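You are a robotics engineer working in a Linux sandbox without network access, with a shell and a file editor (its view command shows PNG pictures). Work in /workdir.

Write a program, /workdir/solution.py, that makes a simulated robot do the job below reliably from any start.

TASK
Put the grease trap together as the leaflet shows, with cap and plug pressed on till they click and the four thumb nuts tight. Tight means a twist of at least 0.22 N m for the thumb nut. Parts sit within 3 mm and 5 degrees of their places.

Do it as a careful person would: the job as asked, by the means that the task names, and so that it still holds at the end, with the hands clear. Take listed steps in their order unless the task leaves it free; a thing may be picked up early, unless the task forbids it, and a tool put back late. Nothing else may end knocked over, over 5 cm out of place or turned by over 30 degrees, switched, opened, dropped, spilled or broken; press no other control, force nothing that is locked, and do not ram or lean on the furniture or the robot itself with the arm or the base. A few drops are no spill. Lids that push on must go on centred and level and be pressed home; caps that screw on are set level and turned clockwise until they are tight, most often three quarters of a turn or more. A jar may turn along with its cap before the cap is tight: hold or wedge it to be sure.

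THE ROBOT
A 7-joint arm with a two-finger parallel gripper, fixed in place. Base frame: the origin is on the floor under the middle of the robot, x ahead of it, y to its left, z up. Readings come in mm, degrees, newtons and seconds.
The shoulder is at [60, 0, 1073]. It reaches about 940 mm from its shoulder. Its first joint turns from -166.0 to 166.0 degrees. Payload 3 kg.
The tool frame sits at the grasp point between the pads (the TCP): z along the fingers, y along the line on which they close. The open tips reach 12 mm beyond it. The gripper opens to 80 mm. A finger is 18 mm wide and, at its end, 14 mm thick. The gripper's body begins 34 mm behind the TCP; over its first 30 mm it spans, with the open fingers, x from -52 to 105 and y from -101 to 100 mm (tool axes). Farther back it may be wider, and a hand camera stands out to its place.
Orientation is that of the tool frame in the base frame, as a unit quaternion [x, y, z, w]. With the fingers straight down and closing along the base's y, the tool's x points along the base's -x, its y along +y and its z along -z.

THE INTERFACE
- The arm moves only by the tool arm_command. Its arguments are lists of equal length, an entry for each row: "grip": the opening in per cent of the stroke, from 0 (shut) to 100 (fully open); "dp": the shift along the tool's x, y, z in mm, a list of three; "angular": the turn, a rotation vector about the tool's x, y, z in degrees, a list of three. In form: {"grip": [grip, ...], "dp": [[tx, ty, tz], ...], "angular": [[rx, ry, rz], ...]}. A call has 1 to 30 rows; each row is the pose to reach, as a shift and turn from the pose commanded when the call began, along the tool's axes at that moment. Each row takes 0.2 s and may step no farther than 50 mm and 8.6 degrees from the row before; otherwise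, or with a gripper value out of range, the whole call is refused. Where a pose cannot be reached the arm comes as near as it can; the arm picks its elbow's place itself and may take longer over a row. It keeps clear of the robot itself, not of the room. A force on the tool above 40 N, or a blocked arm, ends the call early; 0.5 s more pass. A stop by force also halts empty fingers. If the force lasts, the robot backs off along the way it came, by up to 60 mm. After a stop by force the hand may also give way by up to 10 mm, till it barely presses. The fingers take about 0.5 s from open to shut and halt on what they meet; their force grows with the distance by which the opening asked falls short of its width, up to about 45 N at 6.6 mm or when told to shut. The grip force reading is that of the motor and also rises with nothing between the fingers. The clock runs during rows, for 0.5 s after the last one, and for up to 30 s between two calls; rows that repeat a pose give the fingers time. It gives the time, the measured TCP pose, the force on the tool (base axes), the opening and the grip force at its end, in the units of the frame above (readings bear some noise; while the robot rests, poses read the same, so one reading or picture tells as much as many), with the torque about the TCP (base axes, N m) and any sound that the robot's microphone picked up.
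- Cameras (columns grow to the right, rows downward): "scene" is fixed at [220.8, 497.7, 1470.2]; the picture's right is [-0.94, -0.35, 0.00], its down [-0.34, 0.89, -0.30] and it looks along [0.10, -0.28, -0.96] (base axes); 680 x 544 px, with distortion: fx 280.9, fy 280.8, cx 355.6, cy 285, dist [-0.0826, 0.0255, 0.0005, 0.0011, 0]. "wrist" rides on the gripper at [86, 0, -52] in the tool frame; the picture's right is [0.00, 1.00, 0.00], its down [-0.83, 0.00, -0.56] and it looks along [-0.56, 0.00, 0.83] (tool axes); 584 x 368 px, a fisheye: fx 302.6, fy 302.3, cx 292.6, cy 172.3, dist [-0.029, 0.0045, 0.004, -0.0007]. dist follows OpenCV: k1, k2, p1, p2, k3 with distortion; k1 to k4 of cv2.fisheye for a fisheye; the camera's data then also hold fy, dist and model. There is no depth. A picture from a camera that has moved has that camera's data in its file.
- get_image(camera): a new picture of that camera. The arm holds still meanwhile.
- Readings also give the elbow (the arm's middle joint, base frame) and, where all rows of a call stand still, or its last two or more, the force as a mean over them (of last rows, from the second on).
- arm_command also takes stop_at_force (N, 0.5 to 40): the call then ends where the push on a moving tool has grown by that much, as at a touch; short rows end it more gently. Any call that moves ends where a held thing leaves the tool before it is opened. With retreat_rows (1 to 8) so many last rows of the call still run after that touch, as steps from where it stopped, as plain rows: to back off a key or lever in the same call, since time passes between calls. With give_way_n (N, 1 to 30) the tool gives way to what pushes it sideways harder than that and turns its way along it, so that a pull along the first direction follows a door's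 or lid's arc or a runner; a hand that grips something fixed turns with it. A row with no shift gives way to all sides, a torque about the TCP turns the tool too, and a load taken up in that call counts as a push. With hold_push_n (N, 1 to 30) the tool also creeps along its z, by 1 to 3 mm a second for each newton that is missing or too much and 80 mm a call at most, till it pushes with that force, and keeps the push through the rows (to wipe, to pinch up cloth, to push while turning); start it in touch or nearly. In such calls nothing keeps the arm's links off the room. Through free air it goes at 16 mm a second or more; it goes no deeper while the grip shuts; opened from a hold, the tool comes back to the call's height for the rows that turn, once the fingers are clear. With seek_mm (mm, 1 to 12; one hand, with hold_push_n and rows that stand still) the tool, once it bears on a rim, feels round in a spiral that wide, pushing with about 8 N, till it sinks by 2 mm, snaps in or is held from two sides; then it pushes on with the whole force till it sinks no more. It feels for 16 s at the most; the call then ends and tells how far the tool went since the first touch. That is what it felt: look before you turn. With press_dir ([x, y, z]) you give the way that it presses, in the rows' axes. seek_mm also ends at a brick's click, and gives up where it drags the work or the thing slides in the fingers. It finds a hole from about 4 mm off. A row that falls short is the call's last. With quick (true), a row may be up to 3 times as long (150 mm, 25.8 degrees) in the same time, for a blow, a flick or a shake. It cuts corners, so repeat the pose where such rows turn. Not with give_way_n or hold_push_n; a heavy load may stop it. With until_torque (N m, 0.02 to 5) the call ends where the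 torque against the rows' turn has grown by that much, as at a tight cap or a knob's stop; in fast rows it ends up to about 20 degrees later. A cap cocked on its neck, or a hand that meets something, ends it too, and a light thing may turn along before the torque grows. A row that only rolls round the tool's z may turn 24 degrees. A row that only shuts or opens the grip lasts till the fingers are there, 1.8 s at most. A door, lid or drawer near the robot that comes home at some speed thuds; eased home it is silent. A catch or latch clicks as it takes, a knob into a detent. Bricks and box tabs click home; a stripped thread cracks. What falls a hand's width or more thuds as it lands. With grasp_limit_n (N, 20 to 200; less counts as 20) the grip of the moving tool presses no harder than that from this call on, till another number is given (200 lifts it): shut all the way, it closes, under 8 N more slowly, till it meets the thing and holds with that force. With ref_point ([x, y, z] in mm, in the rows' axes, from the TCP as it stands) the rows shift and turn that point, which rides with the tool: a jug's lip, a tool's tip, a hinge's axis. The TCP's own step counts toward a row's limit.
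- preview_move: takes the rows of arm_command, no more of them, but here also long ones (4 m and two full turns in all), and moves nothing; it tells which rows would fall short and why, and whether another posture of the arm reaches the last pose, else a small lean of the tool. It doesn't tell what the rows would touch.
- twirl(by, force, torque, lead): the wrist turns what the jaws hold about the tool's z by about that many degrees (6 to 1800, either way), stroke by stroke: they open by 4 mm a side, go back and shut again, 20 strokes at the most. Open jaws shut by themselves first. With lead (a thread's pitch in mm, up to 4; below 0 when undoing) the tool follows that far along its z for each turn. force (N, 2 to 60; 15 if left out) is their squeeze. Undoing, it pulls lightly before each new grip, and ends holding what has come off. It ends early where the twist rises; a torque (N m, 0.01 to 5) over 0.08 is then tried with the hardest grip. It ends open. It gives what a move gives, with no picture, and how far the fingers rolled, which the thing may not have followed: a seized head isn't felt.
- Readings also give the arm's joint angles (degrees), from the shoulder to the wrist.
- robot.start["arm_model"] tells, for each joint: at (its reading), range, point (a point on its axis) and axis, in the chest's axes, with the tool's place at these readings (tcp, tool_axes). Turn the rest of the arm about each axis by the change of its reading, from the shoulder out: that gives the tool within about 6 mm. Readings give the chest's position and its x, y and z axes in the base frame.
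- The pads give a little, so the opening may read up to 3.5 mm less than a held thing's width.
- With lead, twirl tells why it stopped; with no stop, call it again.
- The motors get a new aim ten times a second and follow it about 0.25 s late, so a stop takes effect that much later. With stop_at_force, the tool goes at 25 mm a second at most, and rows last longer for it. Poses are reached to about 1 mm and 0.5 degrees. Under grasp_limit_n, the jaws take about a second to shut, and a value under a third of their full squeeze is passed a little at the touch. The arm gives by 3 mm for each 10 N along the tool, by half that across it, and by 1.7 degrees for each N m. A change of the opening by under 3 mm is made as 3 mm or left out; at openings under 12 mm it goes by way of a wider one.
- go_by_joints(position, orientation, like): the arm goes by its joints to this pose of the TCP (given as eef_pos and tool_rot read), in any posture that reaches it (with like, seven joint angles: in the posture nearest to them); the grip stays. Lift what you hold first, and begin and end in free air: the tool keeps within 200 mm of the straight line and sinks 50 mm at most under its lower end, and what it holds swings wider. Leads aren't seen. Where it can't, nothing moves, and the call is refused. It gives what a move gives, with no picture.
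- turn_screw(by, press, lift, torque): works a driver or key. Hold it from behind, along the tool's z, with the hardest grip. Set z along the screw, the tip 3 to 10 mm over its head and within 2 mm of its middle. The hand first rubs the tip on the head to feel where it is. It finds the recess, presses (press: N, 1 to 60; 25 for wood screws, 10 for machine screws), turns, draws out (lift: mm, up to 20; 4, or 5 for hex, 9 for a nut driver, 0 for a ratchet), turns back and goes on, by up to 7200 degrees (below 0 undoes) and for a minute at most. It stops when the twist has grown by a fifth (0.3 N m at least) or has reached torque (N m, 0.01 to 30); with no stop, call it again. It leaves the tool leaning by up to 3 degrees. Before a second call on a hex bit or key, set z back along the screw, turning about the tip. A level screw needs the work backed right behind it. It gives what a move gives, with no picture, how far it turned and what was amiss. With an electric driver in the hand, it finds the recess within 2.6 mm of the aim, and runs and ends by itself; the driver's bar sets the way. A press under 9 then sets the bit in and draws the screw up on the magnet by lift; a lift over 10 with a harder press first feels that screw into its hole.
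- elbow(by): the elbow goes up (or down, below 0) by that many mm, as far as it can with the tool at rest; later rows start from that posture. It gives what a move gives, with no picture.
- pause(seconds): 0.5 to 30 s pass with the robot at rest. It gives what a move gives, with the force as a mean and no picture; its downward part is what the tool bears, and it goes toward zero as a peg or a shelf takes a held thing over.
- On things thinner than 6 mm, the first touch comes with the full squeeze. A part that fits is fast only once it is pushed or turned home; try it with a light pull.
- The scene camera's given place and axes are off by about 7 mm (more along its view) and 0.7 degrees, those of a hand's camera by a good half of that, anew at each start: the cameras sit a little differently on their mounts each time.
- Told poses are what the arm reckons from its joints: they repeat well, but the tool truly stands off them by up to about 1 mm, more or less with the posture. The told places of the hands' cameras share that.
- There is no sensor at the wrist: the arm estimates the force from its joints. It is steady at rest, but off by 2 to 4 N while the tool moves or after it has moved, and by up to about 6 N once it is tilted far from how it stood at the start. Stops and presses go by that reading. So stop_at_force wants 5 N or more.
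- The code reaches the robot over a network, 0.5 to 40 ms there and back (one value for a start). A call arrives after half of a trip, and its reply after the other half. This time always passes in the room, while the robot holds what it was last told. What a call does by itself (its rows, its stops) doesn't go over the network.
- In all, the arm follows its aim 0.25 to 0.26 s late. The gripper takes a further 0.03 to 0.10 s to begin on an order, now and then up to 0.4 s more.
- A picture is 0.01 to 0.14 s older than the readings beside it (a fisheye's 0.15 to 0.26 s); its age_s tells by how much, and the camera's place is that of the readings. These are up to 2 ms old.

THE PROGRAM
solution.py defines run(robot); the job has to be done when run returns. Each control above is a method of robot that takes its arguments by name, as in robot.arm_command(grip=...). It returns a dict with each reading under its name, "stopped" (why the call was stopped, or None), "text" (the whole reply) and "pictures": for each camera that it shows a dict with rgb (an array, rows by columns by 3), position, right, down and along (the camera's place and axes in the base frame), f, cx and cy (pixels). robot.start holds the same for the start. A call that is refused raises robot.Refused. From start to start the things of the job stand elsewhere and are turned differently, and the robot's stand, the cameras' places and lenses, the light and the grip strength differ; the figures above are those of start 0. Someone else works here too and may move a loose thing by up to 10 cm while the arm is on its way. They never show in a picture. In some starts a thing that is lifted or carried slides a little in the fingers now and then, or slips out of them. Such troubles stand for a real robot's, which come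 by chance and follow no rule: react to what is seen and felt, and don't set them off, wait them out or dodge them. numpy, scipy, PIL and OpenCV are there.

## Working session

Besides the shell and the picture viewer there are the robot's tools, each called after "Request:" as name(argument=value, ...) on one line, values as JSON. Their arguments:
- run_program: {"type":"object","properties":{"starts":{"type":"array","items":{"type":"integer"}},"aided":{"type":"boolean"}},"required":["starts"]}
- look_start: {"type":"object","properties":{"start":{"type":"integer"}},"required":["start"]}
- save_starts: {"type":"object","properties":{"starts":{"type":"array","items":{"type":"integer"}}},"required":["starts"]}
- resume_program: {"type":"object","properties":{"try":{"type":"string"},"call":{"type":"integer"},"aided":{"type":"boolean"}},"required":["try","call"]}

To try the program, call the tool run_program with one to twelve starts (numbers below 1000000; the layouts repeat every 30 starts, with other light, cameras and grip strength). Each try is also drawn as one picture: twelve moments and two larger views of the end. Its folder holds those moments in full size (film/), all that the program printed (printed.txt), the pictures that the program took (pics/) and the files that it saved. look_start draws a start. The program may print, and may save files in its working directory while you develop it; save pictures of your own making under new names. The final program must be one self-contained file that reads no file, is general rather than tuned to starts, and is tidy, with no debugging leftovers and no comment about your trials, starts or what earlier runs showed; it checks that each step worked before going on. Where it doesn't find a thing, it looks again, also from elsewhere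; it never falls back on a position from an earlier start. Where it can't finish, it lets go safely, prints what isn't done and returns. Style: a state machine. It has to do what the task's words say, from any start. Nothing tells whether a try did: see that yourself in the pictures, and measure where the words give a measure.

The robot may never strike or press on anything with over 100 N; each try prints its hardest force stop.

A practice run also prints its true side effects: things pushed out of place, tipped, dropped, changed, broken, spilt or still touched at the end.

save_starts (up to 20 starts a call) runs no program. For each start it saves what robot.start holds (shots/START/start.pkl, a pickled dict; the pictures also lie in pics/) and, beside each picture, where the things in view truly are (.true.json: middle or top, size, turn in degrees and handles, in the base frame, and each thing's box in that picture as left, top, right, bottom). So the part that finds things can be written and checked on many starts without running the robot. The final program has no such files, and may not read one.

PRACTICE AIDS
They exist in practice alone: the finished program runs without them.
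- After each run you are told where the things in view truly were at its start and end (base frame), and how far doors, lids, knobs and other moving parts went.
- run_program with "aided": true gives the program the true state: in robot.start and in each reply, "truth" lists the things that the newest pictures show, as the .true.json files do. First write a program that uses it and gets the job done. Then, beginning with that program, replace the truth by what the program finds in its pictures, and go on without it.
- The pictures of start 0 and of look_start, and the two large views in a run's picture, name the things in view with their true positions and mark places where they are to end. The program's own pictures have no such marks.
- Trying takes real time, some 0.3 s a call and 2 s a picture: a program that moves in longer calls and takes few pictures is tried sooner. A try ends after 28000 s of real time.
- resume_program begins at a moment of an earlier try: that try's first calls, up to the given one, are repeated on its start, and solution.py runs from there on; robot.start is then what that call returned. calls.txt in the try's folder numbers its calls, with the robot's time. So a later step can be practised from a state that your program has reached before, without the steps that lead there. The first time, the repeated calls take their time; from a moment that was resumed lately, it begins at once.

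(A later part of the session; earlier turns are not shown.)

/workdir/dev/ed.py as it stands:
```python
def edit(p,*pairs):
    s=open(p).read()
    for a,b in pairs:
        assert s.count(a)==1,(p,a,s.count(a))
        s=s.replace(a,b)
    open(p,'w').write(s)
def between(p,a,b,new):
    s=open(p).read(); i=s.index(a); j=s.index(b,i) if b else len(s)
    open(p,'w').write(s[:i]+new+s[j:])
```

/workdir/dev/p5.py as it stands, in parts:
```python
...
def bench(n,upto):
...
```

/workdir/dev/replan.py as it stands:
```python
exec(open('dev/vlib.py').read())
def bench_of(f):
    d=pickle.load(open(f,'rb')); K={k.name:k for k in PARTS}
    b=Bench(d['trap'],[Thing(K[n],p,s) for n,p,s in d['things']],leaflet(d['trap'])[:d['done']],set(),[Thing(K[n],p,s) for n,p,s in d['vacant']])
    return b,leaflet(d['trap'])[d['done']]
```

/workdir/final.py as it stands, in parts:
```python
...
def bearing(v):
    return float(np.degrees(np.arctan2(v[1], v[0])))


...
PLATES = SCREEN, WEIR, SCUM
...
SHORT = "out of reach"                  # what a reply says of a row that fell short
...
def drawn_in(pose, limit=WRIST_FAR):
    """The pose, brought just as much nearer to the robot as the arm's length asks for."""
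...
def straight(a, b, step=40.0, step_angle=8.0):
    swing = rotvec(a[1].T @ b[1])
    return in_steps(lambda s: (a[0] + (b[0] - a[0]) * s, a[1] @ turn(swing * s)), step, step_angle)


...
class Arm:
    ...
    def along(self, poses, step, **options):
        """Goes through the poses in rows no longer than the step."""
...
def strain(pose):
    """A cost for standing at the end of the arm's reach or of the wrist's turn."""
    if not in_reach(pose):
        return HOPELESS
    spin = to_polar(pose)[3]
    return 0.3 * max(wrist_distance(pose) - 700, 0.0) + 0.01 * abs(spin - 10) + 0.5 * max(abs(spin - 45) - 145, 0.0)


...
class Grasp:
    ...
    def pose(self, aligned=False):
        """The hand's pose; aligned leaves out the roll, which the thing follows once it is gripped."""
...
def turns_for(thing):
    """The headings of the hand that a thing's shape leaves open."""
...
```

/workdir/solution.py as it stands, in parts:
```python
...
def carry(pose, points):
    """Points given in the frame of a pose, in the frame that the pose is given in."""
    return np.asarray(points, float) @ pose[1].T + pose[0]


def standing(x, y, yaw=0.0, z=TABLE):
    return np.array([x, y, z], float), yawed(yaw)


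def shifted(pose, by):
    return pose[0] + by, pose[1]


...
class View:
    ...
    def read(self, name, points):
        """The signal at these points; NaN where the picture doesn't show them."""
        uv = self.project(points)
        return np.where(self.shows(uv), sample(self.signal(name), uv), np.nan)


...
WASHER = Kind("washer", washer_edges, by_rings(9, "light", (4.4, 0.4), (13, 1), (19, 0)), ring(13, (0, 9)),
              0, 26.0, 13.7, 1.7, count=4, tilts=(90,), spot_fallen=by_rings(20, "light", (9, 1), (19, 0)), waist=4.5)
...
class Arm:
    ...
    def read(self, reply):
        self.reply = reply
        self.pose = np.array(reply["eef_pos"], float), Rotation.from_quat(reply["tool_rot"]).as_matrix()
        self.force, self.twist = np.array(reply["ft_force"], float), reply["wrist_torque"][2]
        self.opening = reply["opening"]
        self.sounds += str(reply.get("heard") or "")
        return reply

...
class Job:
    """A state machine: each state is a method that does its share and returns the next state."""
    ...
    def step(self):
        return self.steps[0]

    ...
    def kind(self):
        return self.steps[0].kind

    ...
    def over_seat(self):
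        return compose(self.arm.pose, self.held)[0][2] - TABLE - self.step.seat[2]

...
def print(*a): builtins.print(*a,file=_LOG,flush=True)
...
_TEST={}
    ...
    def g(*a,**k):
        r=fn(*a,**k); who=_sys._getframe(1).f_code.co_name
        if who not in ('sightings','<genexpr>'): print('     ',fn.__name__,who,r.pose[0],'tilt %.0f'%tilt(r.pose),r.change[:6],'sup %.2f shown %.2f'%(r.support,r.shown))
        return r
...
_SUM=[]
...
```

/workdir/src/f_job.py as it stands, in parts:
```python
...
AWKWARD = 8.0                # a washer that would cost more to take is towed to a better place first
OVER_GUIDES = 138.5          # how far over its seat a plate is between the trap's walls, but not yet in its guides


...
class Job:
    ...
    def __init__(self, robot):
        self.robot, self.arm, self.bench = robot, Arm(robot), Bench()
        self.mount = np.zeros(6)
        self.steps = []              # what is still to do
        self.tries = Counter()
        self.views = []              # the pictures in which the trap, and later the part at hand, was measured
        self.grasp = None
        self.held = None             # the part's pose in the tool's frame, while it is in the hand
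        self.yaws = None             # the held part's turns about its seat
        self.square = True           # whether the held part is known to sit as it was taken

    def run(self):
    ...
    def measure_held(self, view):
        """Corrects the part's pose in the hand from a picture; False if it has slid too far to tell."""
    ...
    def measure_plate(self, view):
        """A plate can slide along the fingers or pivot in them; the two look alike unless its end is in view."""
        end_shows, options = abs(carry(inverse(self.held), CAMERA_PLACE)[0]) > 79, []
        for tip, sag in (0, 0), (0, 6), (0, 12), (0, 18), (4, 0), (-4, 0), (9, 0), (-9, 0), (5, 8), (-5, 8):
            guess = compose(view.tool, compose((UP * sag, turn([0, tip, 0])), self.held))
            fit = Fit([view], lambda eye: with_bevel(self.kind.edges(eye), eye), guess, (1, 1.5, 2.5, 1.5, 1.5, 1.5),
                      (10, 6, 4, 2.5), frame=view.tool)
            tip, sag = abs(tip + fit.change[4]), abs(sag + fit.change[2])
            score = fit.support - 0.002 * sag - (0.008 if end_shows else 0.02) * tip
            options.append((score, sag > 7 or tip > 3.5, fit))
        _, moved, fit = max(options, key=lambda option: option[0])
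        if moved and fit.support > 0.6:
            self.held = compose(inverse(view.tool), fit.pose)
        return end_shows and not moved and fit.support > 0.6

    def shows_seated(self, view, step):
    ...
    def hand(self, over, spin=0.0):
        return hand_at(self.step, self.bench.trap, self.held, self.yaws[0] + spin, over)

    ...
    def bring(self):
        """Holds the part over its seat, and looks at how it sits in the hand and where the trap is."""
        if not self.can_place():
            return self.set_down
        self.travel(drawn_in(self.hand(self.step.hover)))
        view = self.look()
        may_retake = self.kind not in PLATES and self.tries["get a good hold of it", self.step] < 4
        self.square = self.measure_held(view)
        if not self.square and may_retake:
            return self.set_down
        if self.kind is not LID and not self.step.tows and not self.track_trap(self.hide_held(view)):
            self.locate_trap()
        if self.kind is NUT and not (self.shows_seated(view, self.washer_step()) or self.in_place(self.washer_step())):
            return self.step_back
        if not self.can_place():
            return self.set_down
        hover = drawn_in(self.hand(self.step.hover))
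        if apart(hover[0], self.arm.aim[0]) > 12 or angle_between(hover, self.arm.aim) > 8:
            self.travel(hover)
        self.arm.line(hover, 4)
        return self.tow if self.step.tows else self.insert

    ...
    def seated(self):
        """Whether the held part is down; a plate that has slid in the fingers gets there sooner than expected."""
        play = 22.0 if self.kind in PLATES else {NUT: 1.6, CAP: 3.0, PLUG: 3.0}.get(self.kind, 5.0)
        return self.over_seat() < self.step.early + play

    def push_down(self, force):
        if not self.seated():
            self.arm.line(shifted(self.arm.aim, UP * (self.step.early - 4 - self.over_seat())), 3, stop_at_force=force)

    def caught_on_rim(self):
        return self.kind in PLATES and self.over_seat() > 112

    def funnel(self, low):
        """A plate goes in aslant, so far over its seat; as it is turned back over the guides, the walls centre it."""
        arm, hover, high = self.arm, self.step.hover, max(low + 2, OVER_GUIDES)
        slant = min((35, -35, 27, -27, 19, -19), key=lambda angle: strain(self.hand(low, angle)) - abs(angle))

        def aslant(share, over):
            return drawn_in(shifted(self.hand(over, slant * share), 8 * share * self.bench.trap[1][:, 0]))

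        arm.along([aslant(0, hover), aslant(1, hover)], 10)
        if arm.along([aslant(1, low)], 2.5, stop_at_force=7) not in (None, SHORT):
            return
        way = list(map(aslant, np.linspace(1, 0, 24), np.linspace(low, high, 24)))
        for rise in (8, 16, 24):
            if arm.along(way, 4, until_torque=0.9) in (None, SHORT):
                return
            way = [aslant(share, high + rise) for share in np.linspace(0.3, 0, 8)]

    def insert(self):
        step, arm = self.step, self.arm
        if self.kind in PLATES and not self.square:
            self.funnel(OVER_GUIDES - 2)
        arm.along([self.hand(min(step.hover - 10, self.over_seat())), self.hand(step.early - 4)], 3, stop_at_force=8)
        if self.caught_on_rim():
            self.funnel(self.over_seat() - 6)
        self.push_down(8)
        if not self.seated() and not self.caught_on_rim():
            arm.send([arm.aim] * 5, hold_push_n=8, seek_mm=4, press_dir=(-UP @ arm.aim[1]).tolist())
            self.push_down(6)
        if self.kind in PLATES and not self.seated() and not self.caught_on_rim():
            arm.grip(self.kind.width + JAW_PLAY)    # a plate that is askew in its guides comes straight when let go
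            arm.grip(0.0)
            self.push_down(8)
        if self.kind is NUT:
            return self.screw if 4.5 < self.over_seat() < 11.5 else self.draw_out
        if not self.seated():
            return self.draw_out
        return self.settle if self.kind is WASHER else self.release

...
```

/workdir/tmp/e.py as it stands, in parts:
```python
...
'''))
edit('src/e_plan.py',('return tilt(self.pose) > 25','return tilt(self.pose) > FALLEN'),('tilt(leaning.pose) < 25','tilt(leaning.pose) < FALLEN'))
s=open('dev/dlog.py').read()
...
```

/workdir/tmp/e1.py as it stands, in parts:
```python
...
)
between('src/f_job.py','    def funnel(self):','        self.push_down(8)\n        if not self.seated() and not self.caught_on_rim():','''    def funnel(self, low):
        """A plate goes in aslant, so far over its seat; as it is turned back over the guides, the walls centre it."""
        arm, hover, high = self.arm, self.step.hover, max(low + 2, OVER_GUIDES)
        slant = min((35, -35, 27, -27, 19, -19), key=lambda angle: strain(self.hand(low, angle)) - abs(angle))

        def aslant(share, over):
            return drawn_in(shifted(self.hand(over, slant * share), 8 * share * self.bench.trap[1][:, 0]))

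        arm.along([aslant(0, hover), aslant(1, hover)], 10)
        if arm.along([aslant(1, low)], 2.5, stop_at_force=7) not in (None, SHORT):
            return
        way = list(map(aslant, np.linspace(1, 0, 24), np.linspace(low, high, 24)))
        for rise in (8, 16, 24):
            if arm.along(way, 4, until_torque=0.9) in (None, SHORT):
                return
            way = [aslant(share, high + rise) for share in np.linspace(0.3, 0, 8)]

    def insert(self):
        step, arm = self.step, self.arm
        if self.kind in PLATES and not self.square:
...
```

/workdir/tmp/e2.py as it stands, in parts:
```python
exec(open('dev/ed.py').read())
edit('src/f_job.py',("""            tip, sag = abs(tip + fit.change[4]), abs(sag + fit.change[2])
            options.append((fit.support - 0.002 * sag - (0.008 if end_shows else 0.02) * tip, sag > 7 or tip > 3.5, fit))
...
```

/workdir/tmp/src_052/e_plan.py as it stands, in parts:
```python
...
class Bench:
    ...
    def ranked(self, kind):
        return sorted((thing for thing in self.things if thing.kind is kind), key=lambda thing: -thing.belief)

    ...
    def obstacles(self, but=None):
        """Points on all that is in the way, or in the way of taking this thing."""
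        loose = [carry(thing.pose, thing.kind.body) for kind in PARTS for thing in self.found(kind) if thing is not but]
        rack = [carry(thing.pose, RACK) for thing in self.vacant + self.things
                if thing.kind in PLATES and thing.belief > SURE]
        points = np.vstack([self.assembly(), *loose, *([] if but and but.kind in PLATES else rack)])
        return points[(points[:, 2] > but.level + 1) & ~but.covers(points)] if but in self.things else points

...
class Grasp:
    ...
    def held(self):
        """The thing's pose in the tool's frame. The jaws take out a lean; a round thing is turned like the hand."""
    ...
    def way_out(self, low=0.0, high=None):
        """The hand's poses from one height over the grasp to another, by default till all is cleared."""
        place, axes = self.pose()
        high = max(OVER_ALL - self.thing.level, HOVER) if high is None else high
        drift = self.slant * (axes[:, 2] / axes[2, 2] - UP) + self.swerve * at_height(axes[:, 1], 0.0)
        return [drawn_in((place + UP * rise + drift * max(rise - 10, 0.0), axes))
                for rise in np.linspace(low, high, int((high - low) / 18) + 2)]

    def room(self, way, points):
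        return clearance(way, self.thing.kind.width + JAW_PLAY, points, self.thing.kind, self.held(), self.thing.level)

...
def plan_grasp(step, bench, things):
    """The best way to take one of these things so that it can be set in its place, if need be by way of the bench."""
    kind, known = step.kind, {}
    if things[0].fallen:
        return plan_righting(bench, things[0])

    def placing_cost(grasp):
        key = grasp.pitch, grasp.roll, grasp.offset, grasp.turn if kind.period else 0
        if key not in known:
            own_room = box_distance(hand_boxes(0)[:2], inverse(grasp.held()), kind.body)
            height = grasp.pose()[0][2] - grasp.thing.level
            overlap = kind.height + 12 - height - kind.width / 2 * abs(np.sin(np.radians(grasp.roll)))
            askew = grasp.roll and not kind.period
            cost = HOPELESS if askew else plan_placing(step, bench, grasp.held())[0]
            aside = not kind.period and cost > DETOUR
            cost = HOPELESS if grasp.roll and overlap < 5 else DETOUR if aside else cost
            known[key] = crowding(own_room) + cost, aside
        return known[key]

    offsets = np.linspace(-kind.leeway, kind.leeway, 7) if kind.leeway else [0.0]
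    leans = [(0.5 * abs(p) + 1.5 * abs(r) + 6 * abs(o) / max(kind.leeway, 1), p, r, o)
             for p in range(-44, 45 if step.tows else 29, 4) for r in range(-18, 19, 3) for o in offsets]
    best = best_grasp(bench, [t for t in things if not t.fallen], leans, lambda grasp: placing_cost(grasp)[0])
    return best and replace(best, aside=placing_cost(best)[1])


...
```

View /workdir/tmp/o.png

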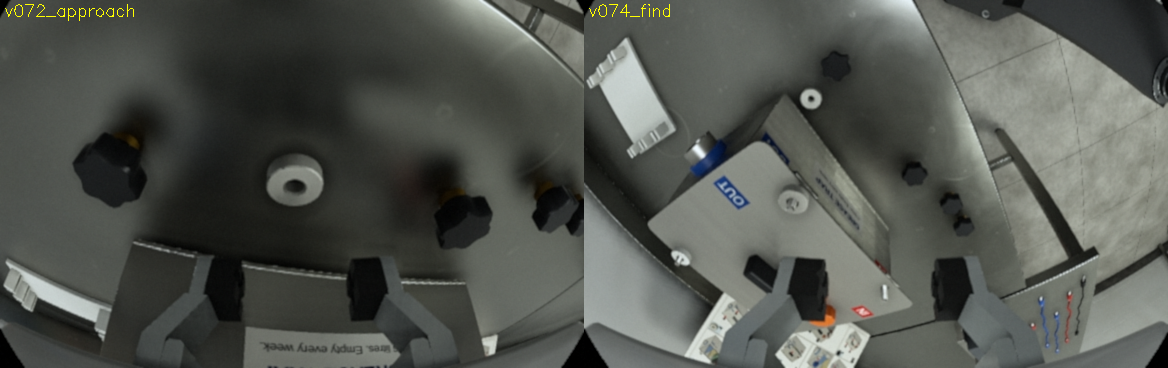

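```bash
cd /workdir; cat > tmp/e3.py <<'E'
exec(open('dev/ed.py').read())
edit('src/e_plan.py',("askew = grasp.roll and not kind.period","askew = (grasp.roll or grasp.offset) and not kind.period"),
("""    offsets = np.linspace(-kind.leeway, kind.leeway, 7) if kind.leeway else [0.0]
    leans = [(0.5 * abs(p) + 1.5 * abs(r) + 6 * abs(o) / max(kind.leeway, 1), p, r, o)
             for p in range(-44, 45 if step.tows else 29, 4) for r in range(-18, 19, 3) for o in offsets]
""","""    offsets = np.linspace(-kind.leeway, kind.leeway, 7) if kind.leeway else [0.0, -6.0, 6.0]
    leans = [(0.5 * abs(p) + 1.5 * abs(r) + 6 * abs(o) / max(offsets), p, r, o)
             for p in range(-44, 45 if step.tows else 29, 4) for r in range(-18, 19, 3) for o in offsets
             if kind.leeway or o * p <= 0]
"""))
E
cp solution.py tmp/sol_before.py; python3 tmp/e3.py; sh dev/mk.sh; head -5 dev/vlib.py; cat > tmp/t9.py <<'E'
exec(open('dev/replan.py').read())
import time,sys
b,st=bench_of('runs/054_start221/v076_find.pkl')
W=[t for t in b.ranked(WASHER)][0]
for loc in [(110,-105),(90,-105),(40,-108),(40,-120),(40,-130),(-110,-105),(150,-60),(-150,-70),(160,70)]:
    W.pose=standing(*carry(b.trap,(*loc,0))[:2]); t0=time.time(); g=plan_grasp(st,b,[W])
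    print(loc,g and (g.pitch,g.roll,g.offset,g.slant,g.swerve,g.aside,round(g.room(g.way_out(),b.obstacles(W)),1)),round(time.time()-t0,1))
E
python3 tmp/t9.py
```

```text
import sys,glob,pickle,time,os
for f in sorted(glob.glob('/workdir/src/[a-e]*.py')): exec(compile(open(f).read(),f,'exec'))
np.set_printoptions(precision=2,suppress=True,linewidth=170)
def load(f,mount=None,told=False):
    d=pickle.load(open(f,'rb'))
(110, -105) (28, 0, 0.0, 1, 0, np.False_, np.float64(-1.8)) 6.6
(90, -105) (28, 0, -6.0, 1, 0, True, np.float64(1.7)) 6.7
(40, -108) (24, 0, -6.0, 1, 0, True, np.float64(2.6)) 7.3
(40, -120) (24, 0, 0.0, 1, 0, np.False_, np.float64(7.8)) 3.6
(40, -130) (20, 0, 0.0, 1, 0, np.False_, np.float64(9.3)) 3.0
(-110, -105) (24, 0, 0.0, 1, 0, np.False_, np.float64(-5.9)) 6.2
(150, -60) (28, 0, 0.0, 1, 0, np.False_, np.float64(-7.4)) 6.1
(-150, -70) (28, 0, 0.0, 1, 0, np.False_, np.float64(-5.9)) 6.1
(160, 70) (24, 0, 0.0, 1, 0, np.False_, np.float64(-6.4)) 6.0
```

```bash
cd /workdir; cat > tmp/t10.py <<'E'
exec(open('dev/replan.py').read())
b,st=bench_of('runs/054_start221/v076_find.pkl')
W=[t for t in b.ranked(WASHER)][0]
print('trap',b.trap[0],bearing(b.trap[1][:,0]))
for loc in [(110,-105),(40,-100),(-110,-105),(150,-60),(-150,-70),(160,70)]:
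    W.pose=standing(*carry(b.trap,(*loc,0))[:2]); obs=b.obstacles(W); out=[]
    for p in (20,28,32,36,40,44):
        row=[]
        for o in (0,-6):
            best=(-99,)
            for t in turns_for(W):
                g=Grasp(W,t,p,0,o,1,0)
                if strain(g.pose())<100:
                    r=g.room([g.pose()],obs)
                    if r>best[0]: best=(r,t,g)
            row.append(round(float(best[0]),1))
        out.append((p,row))
    print(loc,out)
E
python3 tmp/t10.py
```

```text
trap [367.38 558.03 740.  ] -44.022952411285424
(110, -105) [(20, [-8.0, -2.8]), (28, [-1.8, 1.4]), (32, [-5.9, -5.9]), (36, [-13.5, -13.5]), (40, [-20.9, -20.9]), (44, [-28.3, -28.3])]
(40, -100) [(20, [-12.4, -7.3]), (28, [-6.1, -1.1]), (32, [-5.9, -5.9]), (36, [-13.5, -13.5]), (40, [-20.9, -20.9]), (44, [-28.3, -28.3])]
(-110, -105) [(20, [-8.0, -3.7]), (28, [-6.7, -3.4]), (32, [-5.9, -5.9]), (36, [-13.5, -13.5]), (40, [-20.9, -20.9]), (44, [-28.3, -28.3])]
(150, -60) [(20, [-14.4, -8.8]), (28, [-7.4, -2.2]), (32, [-5.9, -5.9]), (36, [-13.5, -13.5]), (40, [-20.9, -20.9]), (44, [-28.3, -28.3])]
(-150, -70) [(20, [-12.4, -7.3]), (28, [-5.9, -2.2]), (32, [-5.9, -5.9]), (36, [-13.5, -13.5]), (40, [-20.9, -20.9]), (44, [-28.3, -28.3])]
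(160, 70) [(20, [-7.9, -3.7]), (28, [-7.0, -6.3]), (32, [-7.1, -8.2]), (36, [-13.5, -13.5]), (40, [-20.9, -20.9]), (44, [-28.3, -28.3])]
```

```bash
cd /workdir; sed -i 's/else \[0.0, -6.0, 6.0\]/else [0.0, -7.0, 7.0]/' src/e_plan.py; sh dev/mk.sh; python3 tmp/t9.py | head -3; python3 dev/lint.py; cat > tmp/probe2.py <<'E'
_TEST.update(only=('screen plate','weir plate','scum plate'))
_mp=Job.measure_plate
def measure_plate(self,view):
    old=self.held; r=_mp(self,view); print('      square',r,'moved',self.held[0]-old[0])
    if not self.tries['seat it',self.step]:
        seed=int(self.robot.start['pictures']['wrist']['rgb'].astype(int).sum()); g=np.random.default_rng(seed+len(self.bench.done))
        s=float(g.choice([0,0,-7,-14,6])); dx=float(g.choice([-4,-2,2,4])); _SUM.append(f'[sag{s} dx{dx}]')
        self.held=shifted(self.held,np.array([dx,0,s]))
    return False
Job.measure_plate=measure_plate
_fun=Job.funnel
def funnel(self,low):
    _SUM.append('funnel'); print('      funnel from',self.over_seat(),self.arm.force,self.arm.reply['wrist_torque']); _fun(self,low); print('      funnel to',self.over_seat(),self.arm.force,self.arm.reply['wrist_torque'])
Job.funnel=funnel
E
cat tmp/probe2.py >> solution.py
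```

```text
(110, -105) (28, 0, -7.0, 1, 0, True, np.float64(1.7)) 6.5
(90, -105) (28, 0, -7.0, 1, 0, True, np.float64(1.7)) 6.9
(40, -108) (24, 0, -7.0, 1, 0, True, np.float64(3.5)) 7.3
undefined set()
unused set()
lines 2147 long 0
```

Request:
run_program(starts=[220,215,192,195,198,205], aided=true)

```text
start 220: the program ran to its end; ended at 1012 s after 408 calls; force stops 0; side effects: none; picture: runs/056_start220/film.png
truly, at the start (base frame, mm): grease trap middle [549.0, 516.0, 828.0], turned -45.0 degrees; screen plate middle [858.0, 389.0, 817.0], turned -17.0 degrees; weir plate middle [836.0, 316.0, 817.0], turned -17.0 degrees; scum plate middle [847.0, 353.0, 817.0], turned -17.0 degrees; strainer basket middle [700.0, 281.0, 779.0], turned 39.0 degrees; dip pipe middle [638.0, 172.0, 799.0], turned 167.0 degrees; trap lid middle [229.0, 731.0, 756.0], turned -119.0 degrees; nylon washer middle [618.0, 258.0, 744.0], turned -144.0 degrees; nylon washer middle [630.0, 96.0, 744.0], turned 132.0 degrees; nylon washer middle [404.0, 334.0, 744.0], turned -81.0 degrees; nylon washer middle [454.0, 399.0, 744.0], turned 179.0 degrees; pipe cap middle [534.0, 214.0, 753.0], turned -82.0 degrees; sampling plug middle [770.0, 170.0, 752.0], turned 163.0 degrees; thumb nut middle [347.0, 476.0, 753.0], turned 61.0 degrees; thumb nut middle [273.0, 512.0, 753.0], turned -174.0 degrees; thumb nut middle [404.0, 431.0, 753.0], turned -12.0 degrees
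truly, at the end (base frame, mm): grease trap middle [548.0, 514.0, 828.0], turned -46.0 degrees; screen plate middle [535.0, 529.0, 816.0], turned 44.0 degrees; weir plate middle [553.0, 509.0, 818.0], turned 44.0 degrees; scum plate middle [588.0, 472.0, 818.0], turned 50.0 degrees; strainer basket middle [700.0, 281.0, 779.0], turned 39.0 degrees; dip pipe middle [638.0, 172.0, 799.0], turned 167.0 degrees; trap lid middle [229.0, 731.0, 756.0], turned -119.0 degrees; nylon washer middle [618.0, 258.0, 744.0], turned -144.0 degrees; nylon washer middle [630.0, 96.0, 744.0], turned 132.0 degrees; nylon washer middle [404.0, 334.0, 744.0], turned -81.0 degrees; nylon washer middle [454.0, 399.0, 744.0], turned 179.0 degrees; pipe cap middle [534.0, 214.0, 753.0], turned -82.0 degrees; sampling plug middle [770.0, 170.0, 752.0], turned 163.0 degrees; thumb nut middle [347.0, 476.0, 753.0], turned 61.0 degrees; thumb nut middle [273.0, 512.0, 753.0], turned -174.0 degrees; thumb nut middle [404.0, 431.0, 753.0], turned -12.0 degrees
SUMMARY 1034 r 1011.7 s [sag-7.0 dx-2.0] funnel funnel draw_out:screen funnel funnel retake:screen back_off:screen retake:screen back_off:screen retake:screen back_off:screen retake:screen back_off:screen retake:screen STUCK:Stuck('4 attempts to fit it have failed') [sag-7.0 dx-2.0] funnel draw_out:weir funnel funnel draw_out:weir funnel funnel draw_out:weir funnel funnel draw_out:weir funnel funnel draw_out:weir funnel funnel draw_out:weir funnel [sag-14.0 dx4.0] funnel retake:scum [sag-14.0 dx4.0] funnel retake:scum [sag-14.0 dx4.0] funnel retake:scum [sag-14.0 dx4.0] funnel retake:scum [sag-14.0 dx4.0] funnel retake:scum STUCK:Stuck('4 attempts to fit it have failed') left 1

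start 215: the program ran to its end; ended at 367 s after 148 calls; force stops 0; side effects: none; picture: runs/056_start215/film.png
truly, at the start (base frame, mm): grease trap middle [504.0, 494.0, 828.0], turned -46.0 degrees; screen plate middle [827.0, 379.0, 817.0], turned -27.0 degrees; weir plate middle [793.0, 311.0, 817.0], turned -27.0 degrees; scum plate middle [810.0, 345.0, 817.0], turned -27.0 degrees; strainer basket middle [672.0, 220.0, 779.0], turned 97.0 degrees; dip pipe middle [589.0, 123.0, 799.0], turned -57.0 degrees; trap lid middle [182.0, 725.0, 756.0], turned -172.0 degrees; nylon washer middle [311.0, 381.0, 744.0], turned -46.0 degrees; nylon washer middle [402.0, 248.0, 744.0], turned -99.0 degrees; nylon washer middle [517.0, 154.0, 744.0], turned 47.0 degrees; nylon washer middle [254.0, 391.0, 744.0], turned -145.0 degrees; pipe cap middle [724.0, 98.0, 753.0], turned -54.0 degrees; sampling plug middle [494.0, 231.0, 752.0], turned 90.0 degrees; thumb nut middle [274.0, 496.0, 753.0], turned 95.0 degrees; thumb nut middle [291.0, 430.0, 753.0], turned 135.0 degrees; thumb nut middle [362.0, 404.0, 753.0], turned -155.0 degrees
truly, at the end (base frame, mm): grease trap middle [504.0, 494.0, 828.0], turned -46.0 degrees; screen plate middle [472.0, 528.0, 818.0], turned -136.0 degrees; weir plate middle [507.0, 490.0, 818.0], turned 44.0 degrees; scum plate middle [544.0, 453.0, 818.0], turned -137.0 degrees; strainer basket middle [672.0, 220.0, 779.0], turned 97.0 degrees; dip pipe middle [589.0, 123.0, 799.0], turned -57.0 degrees; trap lid middle [182.0, 725.0, 756.0], turned -172.0 degrees; nylon washer middle [311.0, 381.0, 744.0], turned -46.0 degrees; nylon washer middle [402.0, 248.0, 744.0], turned -99.0 degrees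; nylon washer middle [517.0, 154.0, 744.0], turned 47.0 degrees; nylon washer middle [254.0, 391.0, 744.0], turned -145.0 degrees; pipe cap middle [724.0, 98.0, 753.0], turned -54.0 degrees; sampling plug middle [494.0, 231.0, 752.0], turned 90.0 degrees; thumb nut middle [274.0, 496.0, 753.0], turned 95.0 degrees; thumb nut middle [291.0, 430.0, 753.0], turned 135.0 degrees; thumb nut middle [362.0, 404.0, 753.0], turned -155.0 degrees
SUMMARY 395 r 366.9 s [sag0.0 dx2.0] funnel [sag6.0 dx4.0] funnel funnel draw_out:weir funnel funnel draw_out:weir funnel funnel draw_out:weir funnel [sag0.0 dx2.0] funnel left 0

start 192: the program ran to its end; ended at 272 s after 111 calls; force stops 0; side effects: none; picture: runs/056_start192/film.png
truly, at the start (base frame, mm): grease trap middle [517.0, 453.0, 828.0], turned -50.0 degrees; screen plate middle [874.0, 335.0, 817.0], turned -40.0 degrees; weir plate middle [825.0, 277.0, 817.0], turned -40.0 degrees; scum plate middle [849.0, 305.0, 817.0], turned -40.0 degrees; strainer basket middle [754.0, 221.0, 779.0], turned 39.0 degrees; dip pipe middle [682.0, 41.0, 799.0], turned -114.0 degrees; trap lid middle [257.0, 669.0, 756.0], turned -138.0 degrees; nylon washer middle [367.0, 285.0, 744.0], turned 173.0 degrees; nylon washer middle [590.0, 170.0, 744.0], turned 123.0 degrees; nylon washer middle [458.0, 234.0, 744.0], turned 42.0 degrees; nylon washer middle [748.0, 97.0, 744.0], turned 5.0 degrees; pipe cap middle [603.0, 72.0, 753.0], turned -59.0 degrees; sampling plug middle [652.0, 145.0, 752.0], turned 167.0 degrees; thumb nut middle [253.0, 443.0, 753.0], turned 148.0 degrees; thumb nut middle [303.0, 402.0, 753.0], turned 131.0 degrees; thumb nut middle [343.0, 353.0, 753.0], turned 128.0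 degrees
truly, at the end (base frame, mm): grease trap middle [517.0, 453.0, 828.0], turned -50.0 degrees; screen plate middle [487.0, 489.0, 818.0], turned -140.0 degrees; weir plate middle [521.0, 449.0, 818.0], turned 40.0 degrees; scum plate middle [554.0, 409.0, 818.0], turned -139.0 degrees; strainer basket middle [754.0, 221.0, 779.0], turned 39.0 degrees; dip pipe middle [682.0, 41.0, 799.0], turned -114.0 degrees; trap lid middle [257.0, 669.0, 756.0], turned -138.0 degrees; nylon washer middle [367.0, 285.0, 744.0], turned 173.0 degrees; nylon washer middle [590.0, 170.0, 744.0], turned 123.0 degrees; nylon washer middle [458.0, 234.0, 744.0], turned 42.0 degrees; nylon washer middle [748.0, 97.0, 744.0], turned 5.0 degrees; pipe cap middle [603.0, 72.0, 753.0], turned -59.0 degrees; sampling plug middle [652.0, 145.0, 752.0], turned 167.0 degrees; thumb nut middle [253.0, 443.0, 753.0], turned 148.0 degrees; thumb nut middle [303.0, 402.0, 753.0], turned 131.0 degrees; thumb nut middle [343.0, 353.0, 753.0], turned 128.0 degrees
SUMMARY 294 r 272.1 s search:screen [sag0.0 dx4.0] funnel [sag0.0 dx-4.0] funnel [sag0.0 dx4.0] funnel left 0

start 195: the program ran to its end; ended at 513 s after 211 calls; force stops 0; side effects: none; picture: runs/056_start195/film.png
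truly, at the start (base frame, mm): grease trap middle [495.0, 573.0, 828.0], turned -46.0 degrees; screen plate middle [756.0, 460.0, 817.0], turned -13.0 degrees; weir plate middle [739.0, 386.0, 817.0], turned -13.0 degrees; scum plate middle [747.0, 423.0, 817.0], turned -13.0 degrees; strainer basket middle [649.0, 283.0, 779.0], turned 41.0 degrees; dip pipe middle [608.0, 134.0, 799.0], turned -30.0 degrees; trap lid middle [211.0, 753.0, 756.0], turned -134.0 degrees; nylon washer middle [489.0, 374.0, 744.0], turned 127.0 degrees; nylon washer middle [602.0, 222.0, 744.0], turned -52.0 degrees; nylon washer middle [495.0, 260.0, 744.0], turned -85.0 degrees; nylon washer middle [408.0, 308.0, 744.0], turned 136.0 degrees; pipe cap middle [700.0, 171.0, 753.0], turned 48.0 degrees; sampling plug middle [529.0, 199.0, 752.0], turned -73.0 degrees; thumb nut middle [287.0, 498.0, 753.0], turned 151.0 degrees; thumb nut middle [261.0, 566.0, 753.0], turned -137.0 degrees; thumb nut middle [345.0, 440.0, 753.0], turned -27.0 degrees
truly, at the end (base frame, mm): grease trap middle [495.0, 573.0, 828.0], turned -46.0 degrees; screen plate middle [751.0, 461.0, 817.0], turned -13.0 degrees; weir plate middle [499.0, 568.0, 818.0], turned 44.0 degrees; scum plate middle [536.0, 532.0, 818.0], turned -136.0 degrees; strainer basket middle [649.0, 283.0, 779.0], turned 41.0 degrees; dip pipe middle [608.0, 134.0, 799.0], turned -30.0 degrees; trap lid middle [211.0, 753.0, 756.0], turned -134.0 degrees; nylon washer middle [489.0, 374.0, 744.0], turned 127.0 degrees; nylon washer middle [602.0, 222.0, 744.0], turned -52.0 degrees; nylon washer middle [495.0, 260.0, 744.0], turned -85.0 degrees; nylon washer middle [408.0, 308.0, 744.0], turned 136.0 degrees; pipe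 cap middle [700.0, 171.0, 753.0], turned 48.0 degrees; sampling plug middle [529.0, 199.0, 752.0], turned -73.0 degrees; thumb nut middle [287.0, 498.0, 753.0], turned 151.0 degrees; thumb nut middle [261.0, 566.0, 753.0], turned -137.0 degrees; thumb nut middle [345.0, 440.0, 753.0], turned -27.0 degrees
SUMMARY 559 r 513.0 s [sag6.0 dx-4.0] funnel funnel draw_out:screen funnel funnel draw_out:screen funnel funnel draw_out:screen funnel funnel draw_out:screen funnel funnel draw_out:screen funnel funnel draw_out:screen funnel funnel draw_out:screen STUCK:Stuck('6 attempts to seat it have failed') [sag0.0 dx2.0] funnel [sag6.0 dx-2.0] funnel left 0

start 198: the program ran to its end; ended at 611 s after 245 calls; force stops 0; side effects: none; picture: runs/056_start198/film.png
truly, at the start (base frame, mm): grease trap middle [431.0, 572.0, 828.0], turned -46.0 degrees; screen plate middle [763.0, 496.0, 817.0], turned -34.0 degrees; weir plate middle [720.0, 433.0, 817.0], turned -34.0 degrees; scum plate middle [742.0, 464.0, 817.0], turned -34.0 degrees; strainer basket middle [547.0, 310.0, 779.0], turned 52.0 degrees; dip pipe middle [776.0, 278.0, 799.0], turned 172.0 degrees; trap lid middle [126.0, 787.0, 756.0], turned -73.0 degrees; nylon washer middle [613.0, 449.0, 744.0], turned -65.0 degrees; nylon washer middle [405.0, 251.0, 744.0], turned -83.0 degrees; nylon washer middle [210.0, 476.0, 744.0], turned -56.0 degrees; nylon washer middle [422.0, 372.0, 744.0], turned -59.0 degrees; pipe cap middle [715.0, 220.0, 753.0], turned -142.0 degrees; sampling plug middle [505.0, 214.0, 752.0], turned 101.0 degrees; thumb nut middle [287.0, 493.0, 753.0], turned 112.0 degrees; thumb nut middle [219.0, 571.0, 753.0], turned 30.0 degrees; thumb nut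 middle [246.0, 431.0, 753.0], turned -114.0 degrees
truly, at the end (base frame, mm): grease trap middle [430.0, 570.0, 828.0], turned -47.0 degrees; screen plate middle [399.0, 604.0, 818.0], turned -137.0 degrees; weir plate middle [435.0, 566.0, 818.0], turned 43.0 degrees; scum plate middle [470.0, 527.0, 818.0], turned -131.0 degrees; strainer basket middle [547.0, 310.0, 779.0], turned 52.0 degrees; dip pipe middle [776.0, 278.0, 799.0], turned 172.0 degrees; trap lid middle [126.0, 787.0, 756.0], turned -73.0 degrees; nylon washer middle [613.0, 449.0, 744.0], turned -65.0 degrees; nylon washer middle [405.0, 251.0, 744.0], turned -83.0 degrees; nylon washer middle [210.0, 476.0, 744.0], turned -56.0 degrees; nylon washer middle [422.0, 372.0, 744.0], turned -59.0 degrees; pipe cap middle [715.0, 220.0, 753.0], turned -142.0 degrees; sampling plug middle [505.0, 214.0, 752.0], turned 101.0 degrees; thumb nut middle [287.0, 493.0, 753.0], turned 112.0 degrees; thumb nut middle [219.0, 571.0, 753.0], turned 30.0 degrees; thumb nut middle [246.0, 431.0, 753.0], turned -114.0 degrees
SUMMARY 643 r 611.1 s [sag6.0 dx-2.0] funnel [sag6.0 dx2.0] funnel [sag-7.0 dx2.0] funnel retake:scum [sag-7.0 dx2.0] funnel retake:scum [sag-7.0 dx2.0] funnel retake:scum [sag-7.0 dx2.0] funnel funnel retake:scum [sag-7.0 dx2.0] funnel retake:scum STUCK:Stuck('4 attempts to fit it have failed') left 1

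start 205: the program ran to its end; ended at 308 s after 122 calls; force stops 0; side effects: none; picture: runs/056_start205/film.png
truly, at the start (base frame, mm): grease trap middle [626.0, 453.0, 828.0], turned -130.0 degrees; screen plate middle [845.0, 299.0, 817.0], turned -22.0 degrees; weir plate middle [816.0, 229.0, 817.0], turned -22.0 degrees; scum plate middle [830.0, 264.0, 817.0], turned -22.0 degrees; strainer basket middle [676.0, 177.0, 779.0], turned 55.0 degrees; dip pipe middle [767.0, 83.0, 799.0], turned 124.0 degrees; trap lid middle [232.0, 639.0, 756.0], turned 121.0 degrees; nylon washer middle [530.0, 143.0, 744.0], turned -148.0 degrees; nylon washer middle [496.0, 195.0, 744.0], turned -15.0 degrees; nylon washer middle [594.0, 138.0, 744.0], turned 145.0 degrees; nylon washer middle [495.0, 262.0, 744.0], turned 131.0 degrees; pipe cap middle [617.0, 86.0, 753.0], turned 129.0 degrees; sampling plug middle [729.0, -22.0, 752.0], turned 98.0 degrees; thumb nut middle [366.0, 464.0, 753.0], turned -32.0 degrees; thumb nut middle [383.0, 351.0, 753.0], turned 165.0 degrees; thumb nut middle [400.0, 264.0, 753.0], turned -80.0 degrees
truly, at the end (base frame, mm): grease trap middle [626.0, 454.0, 828.0], turned -130.0 degrees; screen plate middle [656.0, 489.0, 818.0], turned -40.0 degrees; weir plate middle [623.0, 449.0, 818.0], turned -40.0 degrees; scum plate middle [588.0, 409.0, 818.0], turned 140.0 degrees; strainer basket middle [676.0, 177.0, 779.0], turned 55.0 degrees; dip pipe middle [767.0, 83.0, 799.0], turned 124.0 degrees; trap lid middle [232.0, 639.0, 756.0], turned 121.0 degrees; nylon washer middle [530.0, 143.0, 744.0], turned -148.0 degrees; nylon washer middle [496.0, 195.0, 744.0], turned -15.0 degrees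; nylon washer middle [594.0, 138.0, 744.0], turned 145.0 degrees; nylon washer middle [495.0, 262.0, 744.0], turned 131.0 degrees; pipe cap middle [617.0, 86.0, 753.0], turned 129.0 degrees; sampling plug middle [729.0, -22.0, 752.0], turned 98.0 degrees; thumb nut middle [366.0, 464.0, 753.0], turned -32.0 degrees; thumb nut middle [383.0, 351.0, 753.0], turned 165.0 degrees; thumb nut middle [400.0, 264.0, 753.0], turned -80.0 degrees
SUMMARY 331 r 307.7 s [sag6.0 dx-4.0] funnel funnel [sag0.0 dx-4.0] funnel [sag6.0 dx4.0] funnel funnel left 0
```

```bash
cd /workdir; cat > tmp/e4.py <<'E'
exec(open('dev/ed.py').read())
edit('src/f_job.py',
("""        self.square = True           # whether the held part is known to sit as it was taken
""",""),
("""        may_retake = self.kind not in PLATES and self.tries["get a good hold of it", self.step] < 4
        self.square = self.measure_held(view)
        if not self.square and may_retake:
""","""        may_retake = self.tries["get a good hold of it", self.step] < (2 if self.kind in PLATES else 4)
        if not self.measure_held(view) and may_retake:
"""),
("        return end_shows and not moved and fit.support > 0.6\n","        return end_shows or not moved\n"),
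("""OVER_GUIDES = 138.5          # how far over its seat a plate is between the trap's walls, but not yet in its guides
""",""))
between('src/f_job.py','    def funnel(self, low):','        self.push_down(8)\n        if not self.seated() and not self.caught_on_rim():','''    def funnel(self):
        """A plate that has pivoted in the fingers goes in aslant; as it is turned back, the walls set it straight."""
        hover, low = self.step.hover, self.over_seat() - 6
        slant = min((35, -35, 27, -27, 19, -19), key=lambda angle: strain(self.hand(low, angle)) - abs(angle))

        def aslant(share, over):
            return drawn_in(shifted(self.hand(over, slant * share), 8 * share * self.bench.trap[1][:, 0]))

        self.arm.along([aslant(0, hover), aslant(1, hover)], 10)
        if self.arm.along([aslant(1, low)], 2.5, stop_at_force=7) in (None, SHORT):
            way = map(aslant, np.linspace(1, 0, 24), np.linspace(low, max(low + 2, 138), 24))
            self.arm.along(list(way), 4, until_torque=0.9)

    def insert(self):
        step, arm = self.step, self.arm
        arm.along([self.hand(step.hover - 10), self.hand(step.early - 4)], 3, stop_at_force=8)
        if self.caught_on_rim():
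            self.funnel()
''')
E
python3 tmp/e4.py; sh dev/mk.sh; python3 dev/lint.py; grep -a -E "^\[|funnel|square|>>" runs/056_start195/log.txt | sed -n 8,34p | cut -c1-200;  grep -a -E "^\[|funnel|square|>>|truth held" runs/056_start220/log.txt | sed -n 8,42p | cut -c1-200
```

```text
undefined set()
unused set()
lines 2138 long 0
[107s c55 107r] insert screen plate 
      funnel from 186.50392520933633 [-0.3 -0.6 -2. ] [0.19, -0.04, -0.06]
      funnel to 138.14393697556727 [-1.4 -0.6  0. ] [0.11, -0.25, -0.04]
      funnel from 138.18292209900233 [-2.2 -0.3  0.2] [0.18, -0.25, -0.04]
      funnel to 138.14856615863312 [0.6 0.2 1.2] [0.09, -0.01, -0.03]
[136s c63 143r] draw_out screen plate over 138.0 F [0.4 0.1 1.2] xy [-0.2 -0.7]
[140s c66 148r] bring screen plate held [-40.    0.  139.5] open 4.1 F [-0.4  0.3 -0.7]
      square True moved [0. 0. 0.]
[142s c69 152r] insert screen plate 
      funnel from 186.8868055040498 [-1.6  0.2 -1. ] [0.11, -0.06, -0.07]
      funnel to 138.37860063656296 [-0.7  0.  -0.3] [0.28, -0.16, 0.11]
      funnel from 138.14853213906747 [-1.  -0.3  0.7] [0.25, -0.12, 0.11]
      funnel to 138.24293724233462 [-1.   0.8  0.5] [-0.05, -0.25, 0.06]
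[172s c77 186r] draw_out screen plate over 138.1 F [-1.1  1.1  1.3] xy [0.1 0.5]
[175s c80 191r] bring screen plate held [-40.    0.  139.5] open 4.1 F [-0.4  0.3 -1.1]
      square True moved [0. 0. 0.]
[178s c83 195r] insert screen plate 
      funnel from 186.61291088486064 [-0.5 -0.4 -0.3] [0.07, -0.04, 0.19]
      funnel to 137.62812440873245 [-1.4 -0.5 -0.2] [0.17, -0.28, 0.09]
      funnel from 137.5281244087323 [-1.5  0.   0.3] [0.16, -0.25, 0.08]
      funnel to 138.46396069297657 [-1.  -0.8 -1.1] [0.27, -0.33, -0.01]
[207s c91 229r] draw_out screen plate over 138.0 F [-0.8 -0.9 -0.1] xy [0.1 0.4]
[211s c94 235r] bring screen plate held [-40.    0.  139.5] open 4.1 F [-2.9  0.7 -0.6]
      square True moved [0. 0. 0.]
[214s c97 238r] insert screen plate 
      funnel from 186.4438759385572 [-1.1  0.6  0. ] [0.07, -0.22, 0.11]
      funnel to 138.17860063656292 [-0.6 -0.5 -0.4] [0.23, -0.05, 0.11]
      square True moved [0. 0. 0.]
[105s c52 109r] insert screen plate 
      funnel from 186.70282989834254 [0.4 1.4 0.5] [-0.09, 0.11, 0.06]
      funnel to 138.42641254073692 [ 1.4  3.4 -4.3] [0.56, 0.08, 0.35]
      funnel from 137.91115078525195 [-0.9  2.7 -2. ] [0.19, 0.25, 0.34]
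      funnel to 137.8389113941589 [ 1.   1.4 -4.3] [-0.04, 0.03, 0.73]
      >> 146.7 [488.8 512.9 934.2] [2.6 1.4 1.9] open 5.1 ['the tool went since the first touch: [2.1, -1.7, -7.5]', 'stopped in row 5: it sank and bears again, or is held from two sides; the commande
[152s c65 164r] draw_out screen plate over 61.5 F [1.4 0.8 1.3] xy [ 0.4 -3.3]
      truth held [-0.7  0.7 63.8] 11 screen plate
[157s c68 171r] bring screen plate held [-18.3   0.  131.4] open 4.0 F [ 0.8  3.4 -1.5]
      truth held [-0.6  0.6 64.2] 1 screen plate
      square True moved [0. 0. 0.]
[160s c71 175r] insert screen plate 
      funnel from 186.69633943254985 [-1.2  1.6  0.2] [-0.18, -0.14, 0.02]
      funnel to 138.37886702564265 [ 4.8 -1.4  0.1] [-0.6, -0.23, 0.09]
      funnel from 135.9377603105462 [ 2.3 -0.3 -0.1] [-0.49, -0.1, 0.12]
      funnel to 136.80154732464212 [ 4.2 -1.8 -3.1] [-0.77, -0.45, 0.14]
      >> 208.7 [501.7 501.8 897.2] [ 1.8  0.3 -2.2] open 4.0 ['the tool went since the first touch: [12.0, -11.3, -27.7]']
[211s c81 236r] release screen plate over 8.0 F [ 2.   0.6 -0.1] xy [ 1.2 -8.6]
[214s c84 239r] check screen plate sounds 
[231s c95 251r] retake screen plate 
[238s c101 260r] approach screen plate at [515.1 551.8 753.5] tilt 19 pitch 0 roll 0 off 0 slant 0 swerve 0 aside False spin -4 room 4
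[252s c104 267r] back_off screen plate 
[255s c105 269r] retake screen plate 
[262s c111 277r] approach screen plate at [514.8 551.9 753.9] tilt 19 pitch 0 roll 0 off 0 slant 0 swerve 0 aside False spin -4 room 4
[275s c114 284r] back_off screen plate 
[278s c115 286r] retake screen plate 
[285s c121 295r] approach screen plate at [515.  551.9 754.2] tilt 19 pitch 0 roll 0 off 0 slant 0 swerve 0 aside False spin -4 room 3
[298s c124 302r] back_off screen plate 
[301s c125 304r] retake screen plate 
[308s c131 312r] approach screen plate at [514.8 551.6 754. ] tilt 19 pitch 0 roll 0 off 0 slant 0 swerve 0 aside False spin -4 room 4
[321s c134 319r] back_off screen plate 
[324s c135 321r] retake screen plate 
[326s c137 322r] find weir plate 
[333s c141 329r] approach weir plate at [836.9 320.3 748. ] tilt 0 pitch 4 roll 0 off -45 slant 0 swerve 0 aside False spin -41 room 8
```

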